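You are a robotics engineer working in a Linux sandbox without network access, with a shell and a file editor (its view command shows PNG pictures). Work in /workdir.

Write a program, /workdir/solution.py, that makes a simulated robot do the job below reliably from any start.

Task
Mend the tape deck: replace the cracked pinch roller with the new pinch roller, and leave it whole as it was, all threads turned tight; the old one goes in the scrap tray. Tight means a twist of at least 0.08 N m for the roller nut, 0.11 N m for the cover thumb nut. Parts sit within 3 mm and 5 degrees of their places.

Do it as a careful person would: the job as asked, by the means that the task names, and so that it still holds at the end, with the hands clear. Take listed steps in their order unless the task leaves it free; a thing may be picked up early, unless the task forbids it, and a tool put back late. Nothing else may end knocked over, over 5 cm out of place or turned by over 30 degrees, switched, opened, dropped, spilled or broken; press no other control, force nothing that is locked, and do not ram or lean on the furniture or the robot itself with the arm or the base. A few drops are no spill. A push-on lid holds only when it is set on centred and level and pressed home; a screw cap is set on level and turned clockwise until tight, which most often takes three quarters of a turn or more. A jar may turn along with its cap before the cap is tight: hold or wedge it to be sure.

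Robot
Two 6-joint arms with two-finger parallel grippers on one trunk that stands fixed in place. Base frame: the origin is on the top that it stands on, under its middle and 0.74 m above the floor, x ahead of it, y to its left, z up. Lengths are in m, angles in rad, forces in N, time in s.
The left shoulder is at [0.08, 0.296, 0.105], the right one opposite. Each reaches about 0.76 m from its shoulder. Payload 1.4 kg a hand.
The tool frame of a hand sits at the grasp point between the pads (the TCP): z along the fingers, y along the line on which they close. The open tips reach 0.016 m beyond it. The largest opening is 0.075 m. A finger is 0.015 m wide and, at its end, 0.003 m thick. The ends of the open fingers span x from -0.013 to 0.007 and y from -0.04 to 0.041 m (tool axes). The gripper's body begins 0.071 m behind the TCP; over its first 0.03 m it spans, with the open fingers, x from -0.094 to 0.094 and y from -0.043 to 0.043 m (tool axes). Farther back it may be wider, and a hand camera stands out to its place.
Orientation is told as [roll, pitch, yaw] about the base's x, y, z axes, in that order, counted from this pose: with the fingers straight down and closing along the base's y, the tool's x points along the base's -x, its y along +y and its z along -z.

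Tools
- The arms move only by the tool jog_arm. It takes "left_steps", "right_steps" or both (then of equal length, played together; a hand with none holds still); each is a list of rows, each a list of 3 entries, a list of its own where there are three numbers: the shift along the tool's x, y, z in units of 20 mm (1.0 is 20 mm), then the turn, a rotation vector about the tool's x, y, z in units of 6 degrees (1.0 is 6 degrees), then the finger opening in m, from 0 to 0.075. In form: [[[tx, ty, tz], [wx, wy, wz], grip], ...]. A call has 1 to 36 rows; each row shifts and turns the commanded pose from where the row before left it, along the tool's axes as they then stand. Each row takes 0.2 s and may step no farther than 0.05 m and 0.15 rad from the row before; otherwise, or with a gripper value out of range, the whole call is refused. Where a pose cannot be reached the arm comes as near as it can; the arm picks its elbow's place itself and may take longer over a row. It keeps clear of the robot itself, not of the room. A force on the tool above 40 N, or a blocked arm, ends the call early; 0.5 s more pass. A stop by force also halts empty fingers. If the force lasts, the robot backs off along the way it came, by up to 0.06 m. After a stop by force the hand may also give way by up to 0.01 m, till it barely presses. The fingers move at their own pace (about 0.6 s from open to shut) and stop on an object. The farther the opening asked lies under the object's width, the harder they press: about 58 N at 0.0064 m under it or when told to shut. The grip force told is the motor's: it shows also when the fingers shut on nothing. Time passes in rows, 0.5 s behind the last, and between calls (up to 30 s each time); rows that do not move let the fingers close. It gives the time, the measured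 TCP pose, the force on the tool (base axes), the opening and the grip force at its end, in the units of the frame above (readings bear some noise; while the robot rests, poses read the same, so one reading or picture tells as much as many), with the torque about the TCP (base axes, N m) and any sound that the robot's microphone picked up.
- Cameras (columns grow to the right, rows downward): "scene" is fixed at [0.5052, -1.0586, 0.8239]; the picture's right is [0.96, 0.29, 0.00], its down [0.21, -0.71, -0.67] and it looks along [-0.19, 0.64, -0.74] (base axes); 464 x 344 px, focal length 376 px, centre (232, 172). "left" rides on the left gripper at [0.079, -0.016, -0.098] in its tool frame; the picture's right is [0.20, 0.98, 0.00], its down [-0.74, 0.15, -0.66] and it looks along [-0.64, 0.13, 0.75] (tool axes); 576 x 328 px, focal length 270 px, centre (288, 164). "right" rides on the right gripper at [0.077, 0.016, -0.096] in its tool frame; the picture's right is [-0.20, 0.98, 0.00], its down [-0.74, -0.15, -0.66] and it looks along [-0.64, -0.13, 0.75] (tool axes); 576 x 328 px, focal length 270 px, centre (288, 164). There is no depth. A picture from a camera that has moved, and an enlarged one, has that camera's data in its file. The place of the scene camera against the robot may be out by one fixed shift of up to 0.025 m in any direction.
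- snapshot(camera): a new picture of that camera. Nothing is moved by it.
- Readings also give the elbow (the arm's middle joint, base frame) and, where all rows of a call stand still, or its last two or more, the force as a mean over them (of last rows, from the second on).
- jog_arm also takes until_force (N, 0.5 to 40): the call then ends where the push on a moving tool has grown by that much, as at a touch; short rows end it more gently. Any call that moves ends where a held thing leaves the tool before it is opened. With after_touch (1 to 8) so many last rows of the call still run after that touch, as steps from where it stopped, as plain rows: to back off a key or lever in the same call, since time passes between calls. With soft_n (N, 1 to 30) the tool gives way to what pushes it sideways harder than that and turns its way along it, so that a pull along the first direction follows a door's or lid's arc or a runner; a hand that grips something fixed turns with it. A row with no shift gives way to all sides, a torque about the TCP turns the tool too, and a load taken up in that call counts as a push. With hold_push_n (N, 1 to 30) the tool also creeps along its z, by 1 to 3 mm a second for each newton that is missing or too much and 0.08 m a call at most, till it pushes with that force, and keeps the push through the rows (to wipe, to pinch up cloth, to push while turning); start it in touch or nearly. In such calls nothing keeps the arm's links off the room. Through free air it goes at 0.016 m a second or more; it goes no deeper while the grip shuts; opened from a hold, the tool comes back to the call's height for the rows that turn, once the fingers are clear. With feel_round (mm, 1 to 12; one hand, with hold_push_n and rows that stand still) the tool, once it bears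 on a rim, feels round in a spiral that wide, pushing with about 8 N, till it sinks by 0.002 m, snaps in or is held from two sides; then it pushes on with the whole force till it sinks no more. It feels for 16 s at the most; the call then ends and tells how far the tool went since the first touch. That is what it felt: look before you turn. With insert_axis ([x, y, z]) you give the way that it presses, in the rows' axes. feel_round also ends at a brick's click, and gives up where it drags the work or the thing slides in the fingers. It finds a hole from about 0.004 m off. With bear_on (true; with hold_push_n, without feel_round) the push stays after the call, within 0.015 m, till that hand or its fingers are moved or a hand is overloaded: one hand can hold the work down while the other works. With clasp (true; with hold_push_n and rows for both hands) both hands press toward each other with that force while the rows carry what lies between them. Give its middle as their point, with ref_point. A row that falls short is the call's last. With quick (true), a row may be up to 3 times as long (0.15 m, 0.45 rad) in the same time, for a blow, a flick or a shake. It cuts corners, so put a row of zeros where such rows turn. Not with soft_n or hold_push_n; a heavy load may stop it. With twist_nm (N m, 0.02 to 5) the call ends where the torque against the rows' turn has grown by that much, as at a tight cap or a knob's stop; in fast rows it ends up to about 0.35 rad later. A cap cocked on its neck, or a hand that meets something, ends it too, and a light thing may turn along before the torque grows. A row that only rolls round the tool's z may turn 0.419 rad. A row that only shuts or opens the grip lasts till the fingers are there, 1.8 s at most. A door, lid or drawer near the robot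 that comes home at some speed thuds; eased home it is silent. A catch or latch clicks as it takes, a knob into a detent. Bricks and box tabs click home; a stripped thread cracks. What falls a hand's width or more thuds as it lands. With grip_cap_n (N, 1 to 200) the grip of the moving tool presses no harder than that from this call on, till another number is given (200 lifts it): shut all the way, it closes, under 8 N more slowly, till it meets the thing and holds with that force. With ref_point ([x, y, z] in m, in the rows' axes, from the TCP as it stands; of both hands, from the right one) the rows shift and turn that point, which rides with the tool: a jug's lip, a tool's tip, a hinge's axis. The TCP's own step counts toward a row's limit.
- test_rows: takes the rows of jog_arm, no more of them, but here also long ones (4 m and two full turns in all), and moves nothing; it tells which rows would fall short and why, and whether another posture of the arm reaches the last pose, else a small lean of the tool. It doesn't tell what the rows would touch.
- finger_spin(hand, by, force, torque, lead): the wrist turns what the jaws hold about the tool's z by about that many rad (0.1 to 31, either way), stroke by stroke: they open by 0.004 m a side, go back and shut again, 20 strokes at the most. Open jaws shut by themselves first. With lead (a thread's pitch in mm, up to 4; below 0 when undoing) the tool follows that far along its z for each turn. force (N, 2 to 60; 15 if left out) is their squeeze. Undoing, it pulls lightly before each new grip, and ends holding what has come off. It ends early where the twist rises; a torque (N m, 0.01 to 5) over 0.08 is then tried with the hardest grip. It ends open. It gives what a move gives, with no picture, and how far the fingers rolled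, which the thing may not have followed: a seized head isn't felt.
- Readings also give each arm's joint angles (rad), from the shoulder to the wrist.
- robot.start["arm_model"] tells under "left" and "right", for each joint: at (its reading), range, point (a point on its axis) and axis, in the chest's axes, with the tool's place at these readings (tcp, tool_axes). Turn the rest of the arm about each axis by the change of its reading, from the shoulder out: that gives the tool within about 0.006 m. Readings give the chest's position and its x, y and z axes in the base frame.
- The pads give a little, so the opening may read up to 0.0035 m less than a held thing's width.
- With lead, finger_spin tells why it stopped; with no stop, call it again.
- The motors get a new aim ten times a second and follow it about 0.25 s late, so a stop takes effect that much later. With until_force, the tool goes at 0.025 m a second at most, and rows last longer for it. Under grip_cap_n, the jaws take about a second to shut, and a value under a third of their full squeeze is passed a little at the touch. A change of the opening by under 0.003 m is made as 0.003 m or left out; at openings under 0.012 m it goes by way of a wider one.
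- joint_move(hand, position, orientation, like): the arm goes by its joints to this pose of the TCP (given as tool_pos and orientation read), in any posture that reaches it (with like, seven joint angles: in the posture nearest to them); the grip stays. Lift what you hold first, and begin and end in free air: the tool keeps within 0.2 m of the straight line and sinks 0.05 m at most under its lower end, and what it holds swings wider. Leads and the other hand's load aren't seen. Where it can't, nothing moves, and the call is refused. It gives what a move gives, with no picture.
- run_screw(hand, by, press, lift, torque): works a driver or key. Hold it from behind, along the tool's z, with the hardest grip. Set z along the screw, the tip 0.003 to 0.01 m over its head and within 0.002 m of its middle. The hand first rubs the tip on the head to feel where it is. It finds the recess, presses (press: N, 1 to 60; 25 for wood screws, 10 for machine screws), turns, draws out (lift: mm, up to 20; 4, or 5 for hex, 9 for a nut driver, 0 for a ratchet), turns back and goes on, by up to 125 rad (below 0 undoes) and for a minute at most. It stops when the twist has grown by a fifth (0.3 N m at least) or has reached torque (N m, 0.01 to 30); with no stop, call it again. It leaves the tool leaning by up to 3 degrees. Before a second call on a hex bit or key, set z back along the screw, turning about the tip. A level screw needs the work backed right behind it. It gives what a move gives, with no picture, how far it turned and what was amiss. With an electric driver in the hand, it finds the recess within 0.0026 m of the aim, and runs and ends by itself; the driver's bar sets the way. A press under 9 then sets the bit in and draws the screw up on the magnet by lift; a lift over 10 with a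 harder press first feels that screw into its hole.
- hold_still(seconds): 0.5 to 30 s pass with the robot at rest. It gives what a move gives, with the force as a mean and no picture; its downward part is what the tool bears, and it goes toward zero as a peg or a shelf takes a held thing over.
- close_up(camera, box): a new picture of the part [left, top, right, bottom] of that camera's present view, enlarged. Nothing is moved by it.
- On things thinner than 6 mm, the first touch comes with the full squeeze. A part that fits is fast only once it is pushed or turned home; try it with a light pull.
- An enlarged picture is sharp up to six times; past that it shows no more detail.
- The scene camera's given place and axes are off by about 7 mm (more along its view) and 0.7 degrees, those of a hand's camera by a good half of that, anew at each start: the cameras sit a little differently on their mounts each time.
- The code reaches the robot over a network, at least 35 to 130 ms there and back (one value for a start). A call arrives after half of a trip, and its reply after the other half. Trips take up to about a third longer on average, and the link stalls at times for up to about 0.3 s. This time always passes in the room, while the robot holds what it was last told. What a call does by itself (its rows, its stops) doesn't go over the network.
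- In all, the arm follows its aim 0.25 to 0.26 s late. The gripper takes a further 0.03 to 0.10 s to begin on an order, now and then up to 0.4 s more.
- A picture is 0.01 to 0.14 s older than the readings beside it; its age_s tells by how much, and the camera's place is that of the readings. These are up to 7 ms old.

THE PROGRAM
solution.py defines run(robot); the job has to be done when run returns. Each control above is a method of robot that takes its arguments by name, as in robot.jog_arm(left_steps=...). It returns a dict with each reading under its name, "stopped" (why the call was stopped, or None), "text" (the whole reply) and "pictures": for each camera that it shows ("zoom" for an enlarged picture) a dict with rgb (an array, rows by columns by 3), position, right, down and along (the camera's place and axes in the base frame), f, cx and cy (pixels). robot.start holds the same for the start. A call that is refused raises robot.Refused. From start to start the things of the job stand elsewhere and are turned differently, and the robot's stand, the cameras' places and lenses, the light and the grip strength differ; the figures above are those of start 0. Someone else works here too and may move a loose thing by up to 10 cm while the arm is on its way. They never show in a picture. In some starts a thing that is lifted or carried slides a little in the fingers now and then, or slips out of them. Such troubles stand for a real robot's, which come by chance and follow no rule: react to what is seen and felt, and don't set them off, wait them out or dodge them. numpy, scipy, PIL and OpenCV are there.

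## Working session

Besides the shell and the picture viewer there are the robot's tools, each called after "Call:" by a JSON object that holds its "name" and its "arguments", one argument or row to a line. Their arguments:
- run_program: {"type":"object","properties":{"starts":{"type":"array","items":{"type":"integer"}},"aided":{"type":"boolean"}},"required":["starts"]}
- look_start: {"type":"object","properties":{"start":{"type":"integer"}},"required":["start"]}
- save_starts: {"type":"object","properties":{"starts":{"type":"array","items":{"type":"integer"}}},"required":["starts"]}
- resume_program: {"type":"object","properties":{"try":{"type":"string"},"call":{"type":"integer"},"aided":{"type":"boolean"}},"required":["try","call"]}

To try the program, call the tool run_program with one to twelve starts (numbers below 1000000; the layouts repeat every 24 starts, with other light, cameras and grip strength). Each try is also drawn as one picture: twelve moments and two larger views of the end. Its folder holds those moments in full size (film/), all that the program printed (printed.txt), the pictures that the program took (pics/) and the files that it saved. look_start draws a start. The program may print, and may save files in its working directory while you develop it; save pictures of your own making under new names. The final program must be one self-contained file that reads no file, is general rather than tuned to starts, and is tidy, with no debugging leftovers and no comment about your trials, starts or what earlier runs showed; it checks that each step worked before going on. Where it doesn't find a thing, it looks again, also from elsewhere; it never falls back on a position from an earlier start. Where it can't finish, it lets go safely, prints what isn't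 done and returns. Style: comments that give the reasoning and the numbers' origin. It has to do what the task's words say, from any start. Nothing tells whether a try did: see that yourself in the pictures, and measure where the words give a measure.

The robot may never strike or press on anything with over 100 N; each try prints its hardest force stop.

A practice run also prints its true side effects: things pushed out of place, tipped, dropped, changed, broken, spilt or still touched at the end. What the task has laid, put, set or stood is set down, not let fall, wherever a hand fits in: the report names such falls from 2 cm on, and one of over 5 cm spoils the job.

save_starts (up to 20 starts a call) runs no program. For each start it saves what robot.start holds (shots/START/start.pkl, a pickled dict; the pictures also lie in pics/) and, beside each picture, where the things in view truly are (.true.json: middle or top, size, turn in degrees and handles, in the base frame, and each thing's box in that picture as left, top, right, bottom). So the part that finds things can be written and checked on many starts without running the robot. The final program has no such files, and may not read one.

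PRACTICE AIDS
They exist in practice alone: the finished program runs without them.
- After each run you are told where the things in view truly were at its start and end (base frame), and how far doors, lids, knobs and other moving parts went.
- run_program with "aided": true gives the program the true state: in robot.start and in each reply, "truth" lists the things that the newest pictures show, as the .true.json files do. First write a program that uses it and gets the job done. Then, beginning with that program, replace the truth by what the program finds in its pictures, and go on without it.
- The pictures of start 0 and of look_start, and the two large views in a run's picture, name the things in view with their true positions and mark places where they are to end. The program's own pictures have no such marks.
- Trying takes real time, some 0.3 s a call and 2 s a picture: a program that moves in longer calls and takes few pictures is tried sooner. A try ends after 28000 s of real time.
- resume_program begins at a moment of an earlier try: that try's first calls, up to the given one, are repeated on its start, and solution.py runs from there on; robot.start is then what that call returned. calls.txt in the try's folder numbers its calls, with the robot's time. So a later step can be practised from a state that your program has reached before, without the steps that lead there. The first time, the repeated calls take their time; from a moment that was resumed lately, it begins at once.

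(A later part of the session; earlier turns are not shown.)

View /workdir/tmp/s298.png

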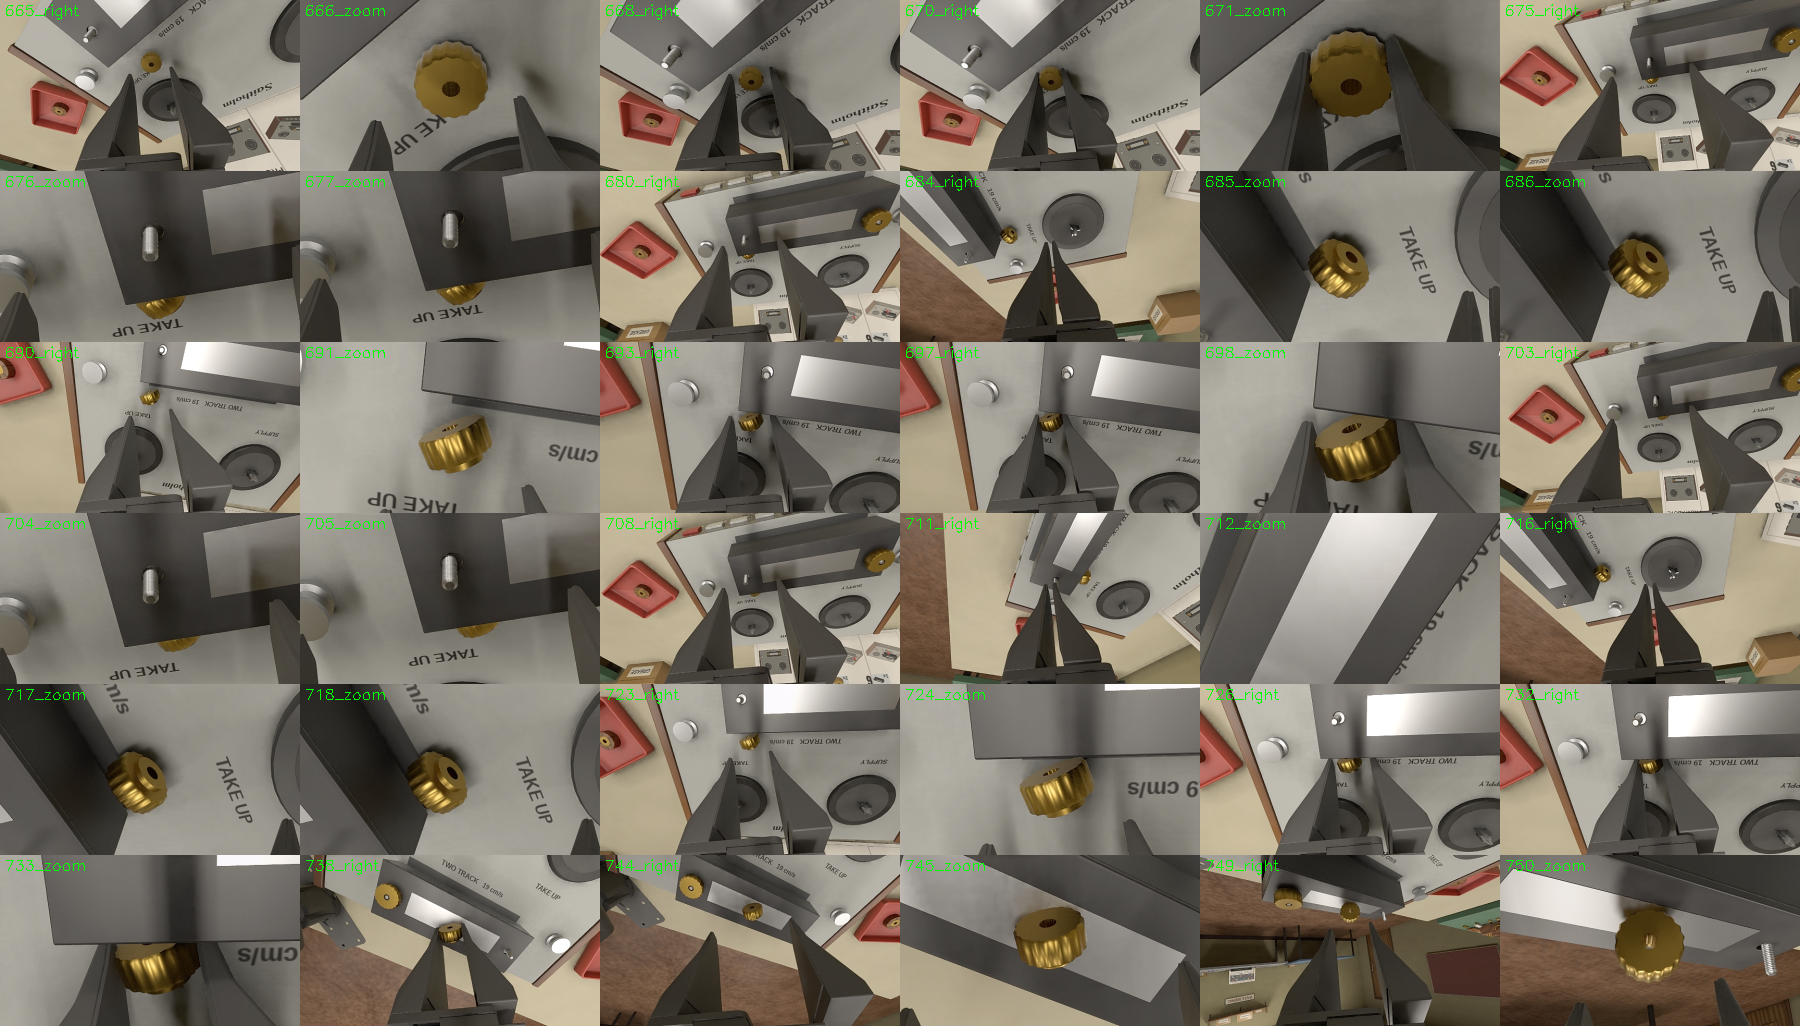

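View /workdir/tmp/s303.png

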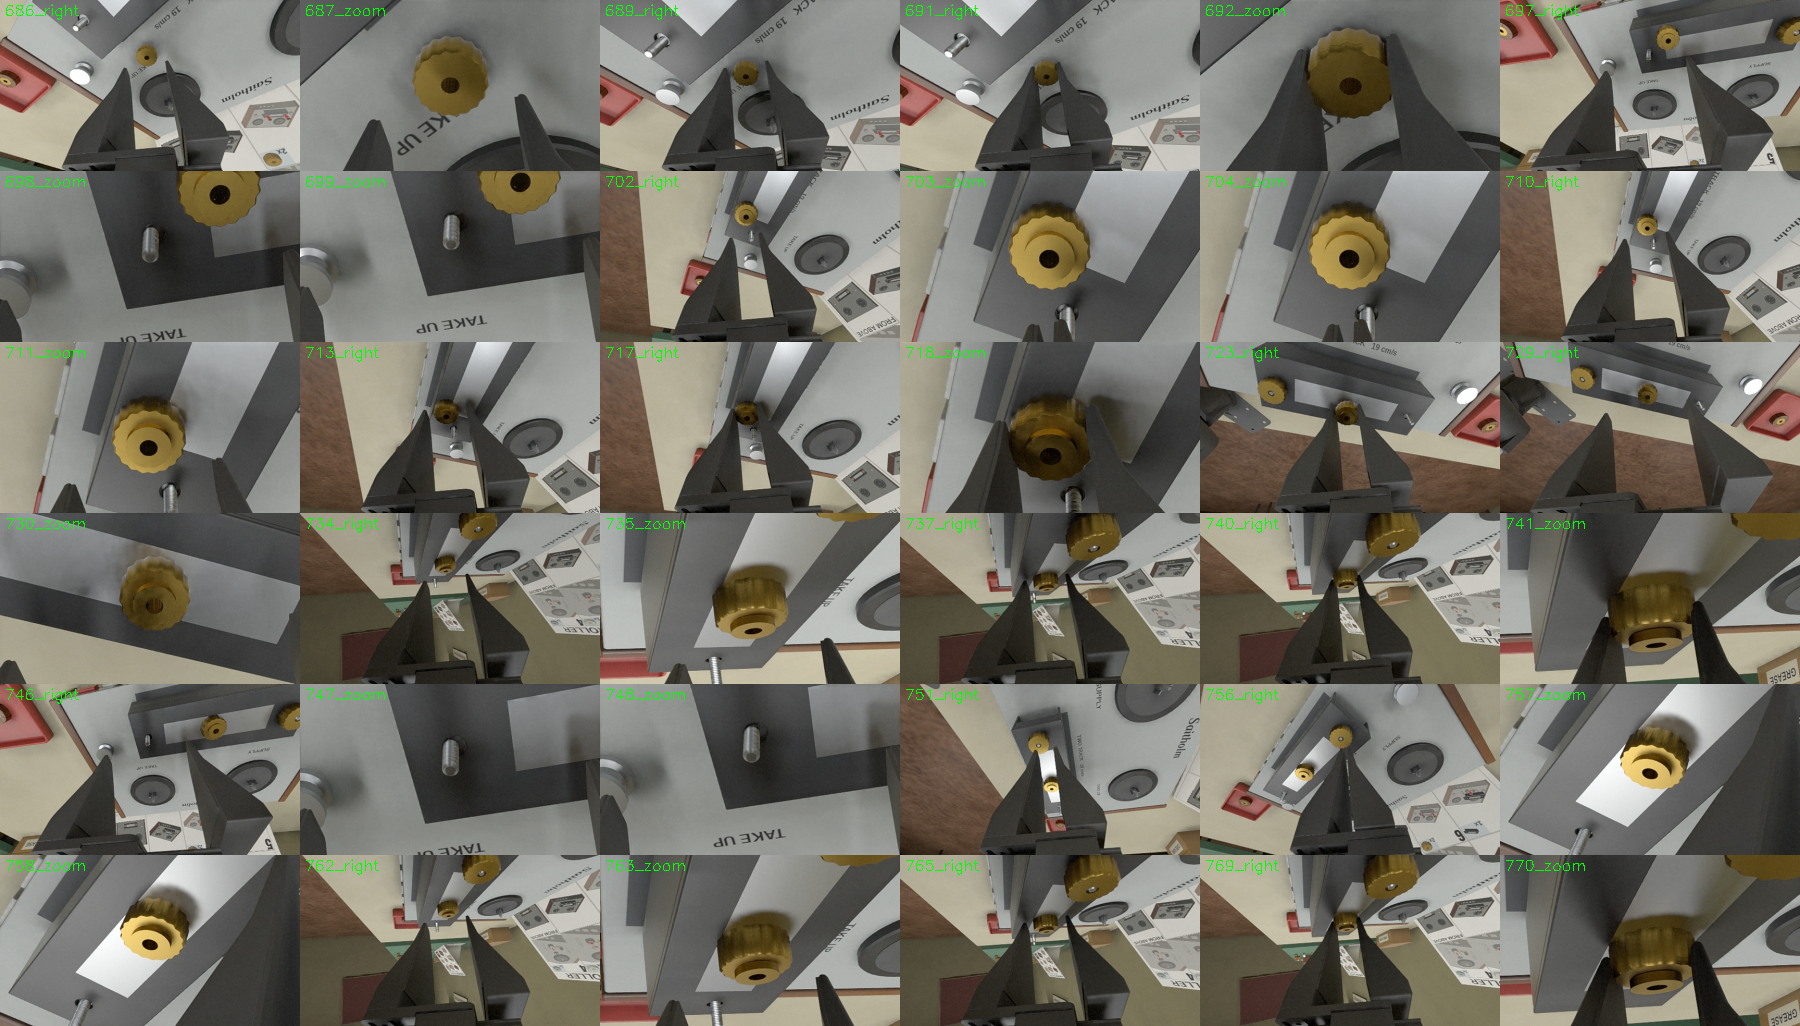

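View /workdir/tmp/s299.png

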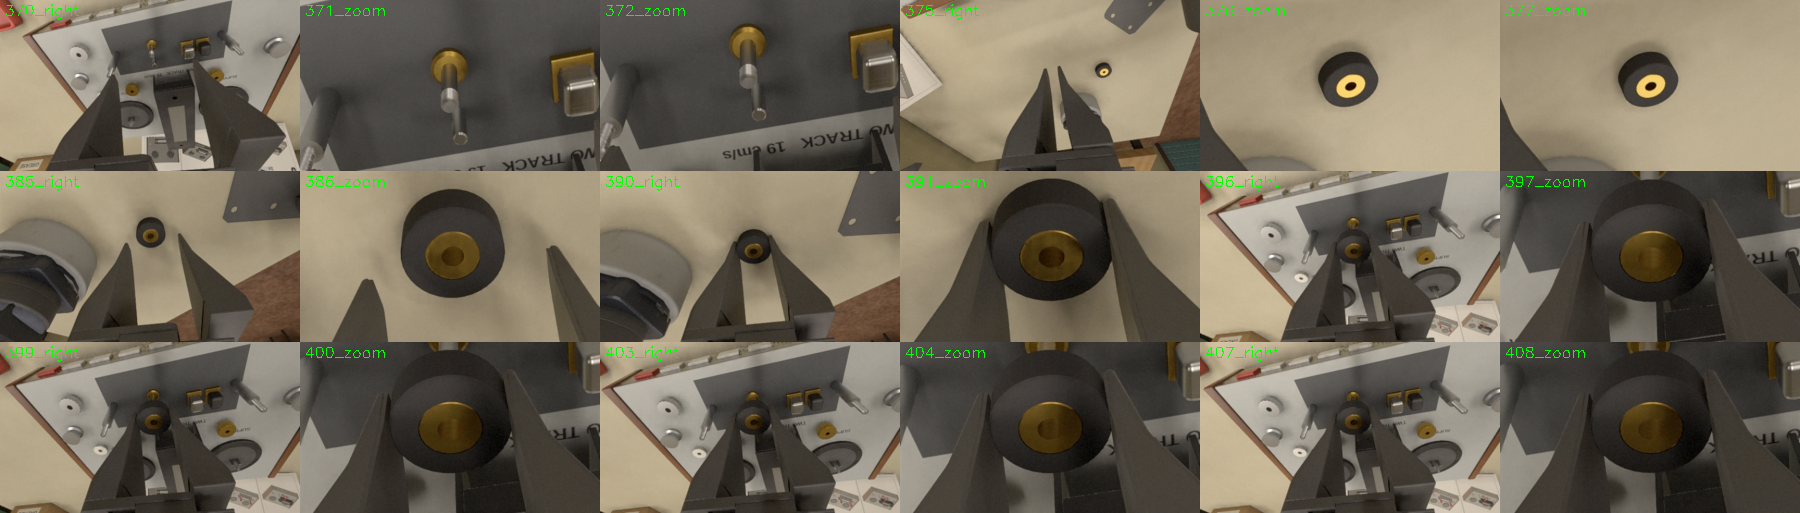

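View /workdir/tmp/s303b.png

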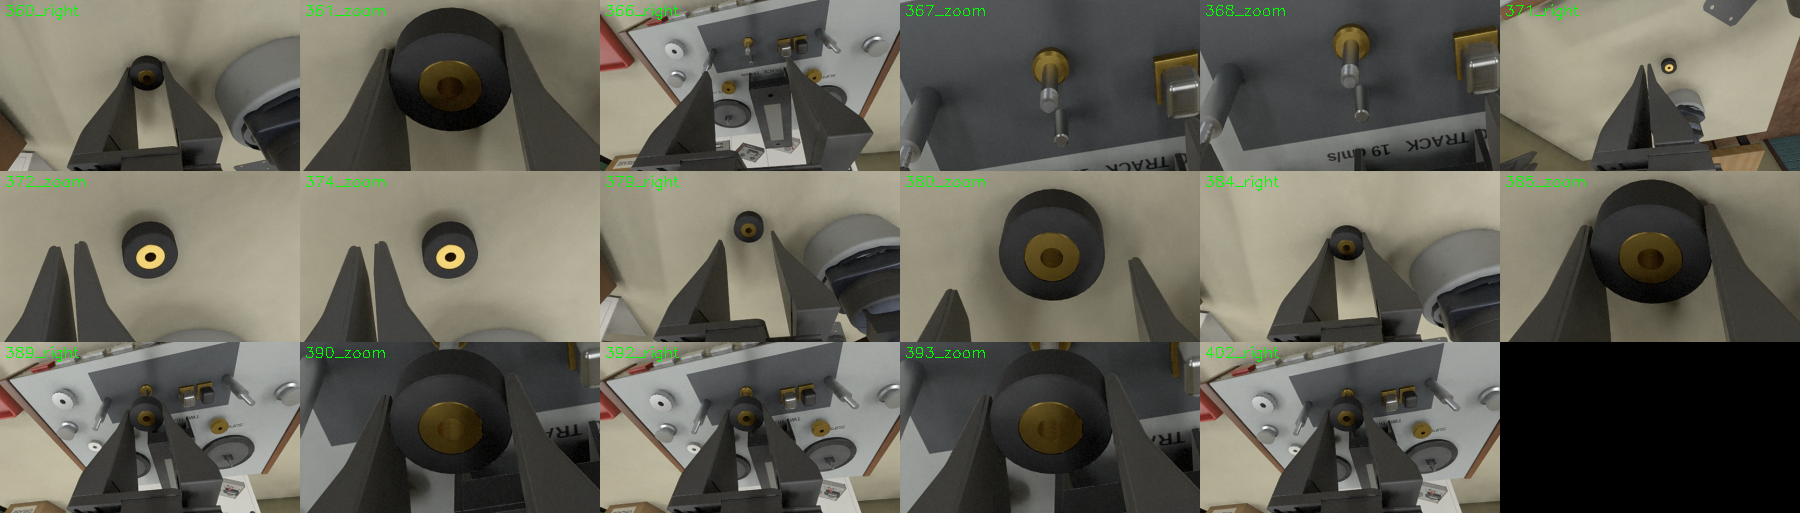

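View /workdir/runs/049_start332/film.png

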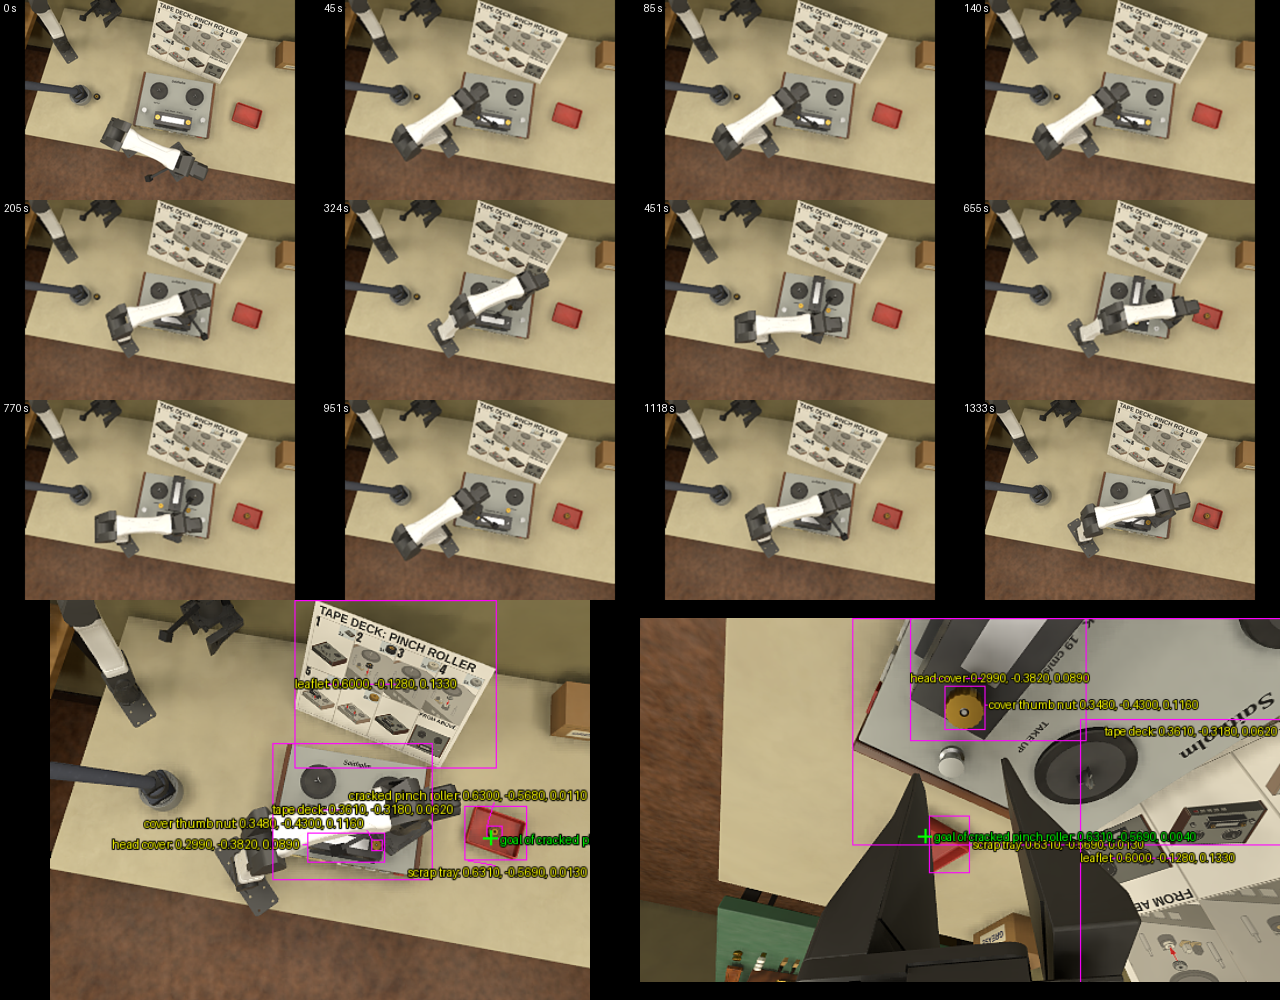

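```bash
cd /workdir; cmp solution.py runs/049_start332/solution.py && echo "solution.py is the file that ran"; grep -n "^import\|^from" solution.py; grep -n -i "DEV\b\|truth\|pickle\|open(\|imread\|trial\|practice\|earlier run\|debug\|start [0-9]\|layout" solution.py | head; grep -n "print(" solution.py; head -30 solution.py
```

```text
solution.py is the file that ran
12:import re
13:from contextlib import suppress
14:from functools import cached_property, partial
15:from itertools import product
17:import cv2
18:import numpy as np
19:from scipy.optimize import least_squares
20:from scipy.spatial import ConvexHull
21:from scipy.spatial.transform import Rotation
1863:        print('The pinch roller is replaced, and all three nuts are tight.')
1865:        print(f'Stopped: {trouble}. Not done:', '; '.join(name for name, _ in steps))
"""Replaces a tape deck's pinch roller, with the right hand alone.

Off come the two thumb nuts, the head cover, the roller nut and the spacer; the cracked roller
goes to the scrap tray, and all goes back on over the new one.

The arm is soft and its readings are out by millimetres and degrees, while a nut has to meet its
stud within about a millimetre. So all work is done in the deck's own frame: the hand camera fits
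the deck's edges to tell where the hand truly is, and the parts' edges to tell where they are.
Before each grip and after each release the part is looked at; one that has been moved or has
slipped is sought, stood up if it lies over, and taken again.
"""
import re
from contextlib import suppress
from functools import cached_property, partial
from itertools import product

import cv2
import numpy as np
from scipy.optimize import least_squares
from scipy.spatial import ConvexHull
from scipy.spatial.transform import Rotation

MM = 1e-3
DEG = np.pi / 180
WIDE = 0.075        # the gripper's largest opening


class Failure(Exception):
    """A step did not work."""
```

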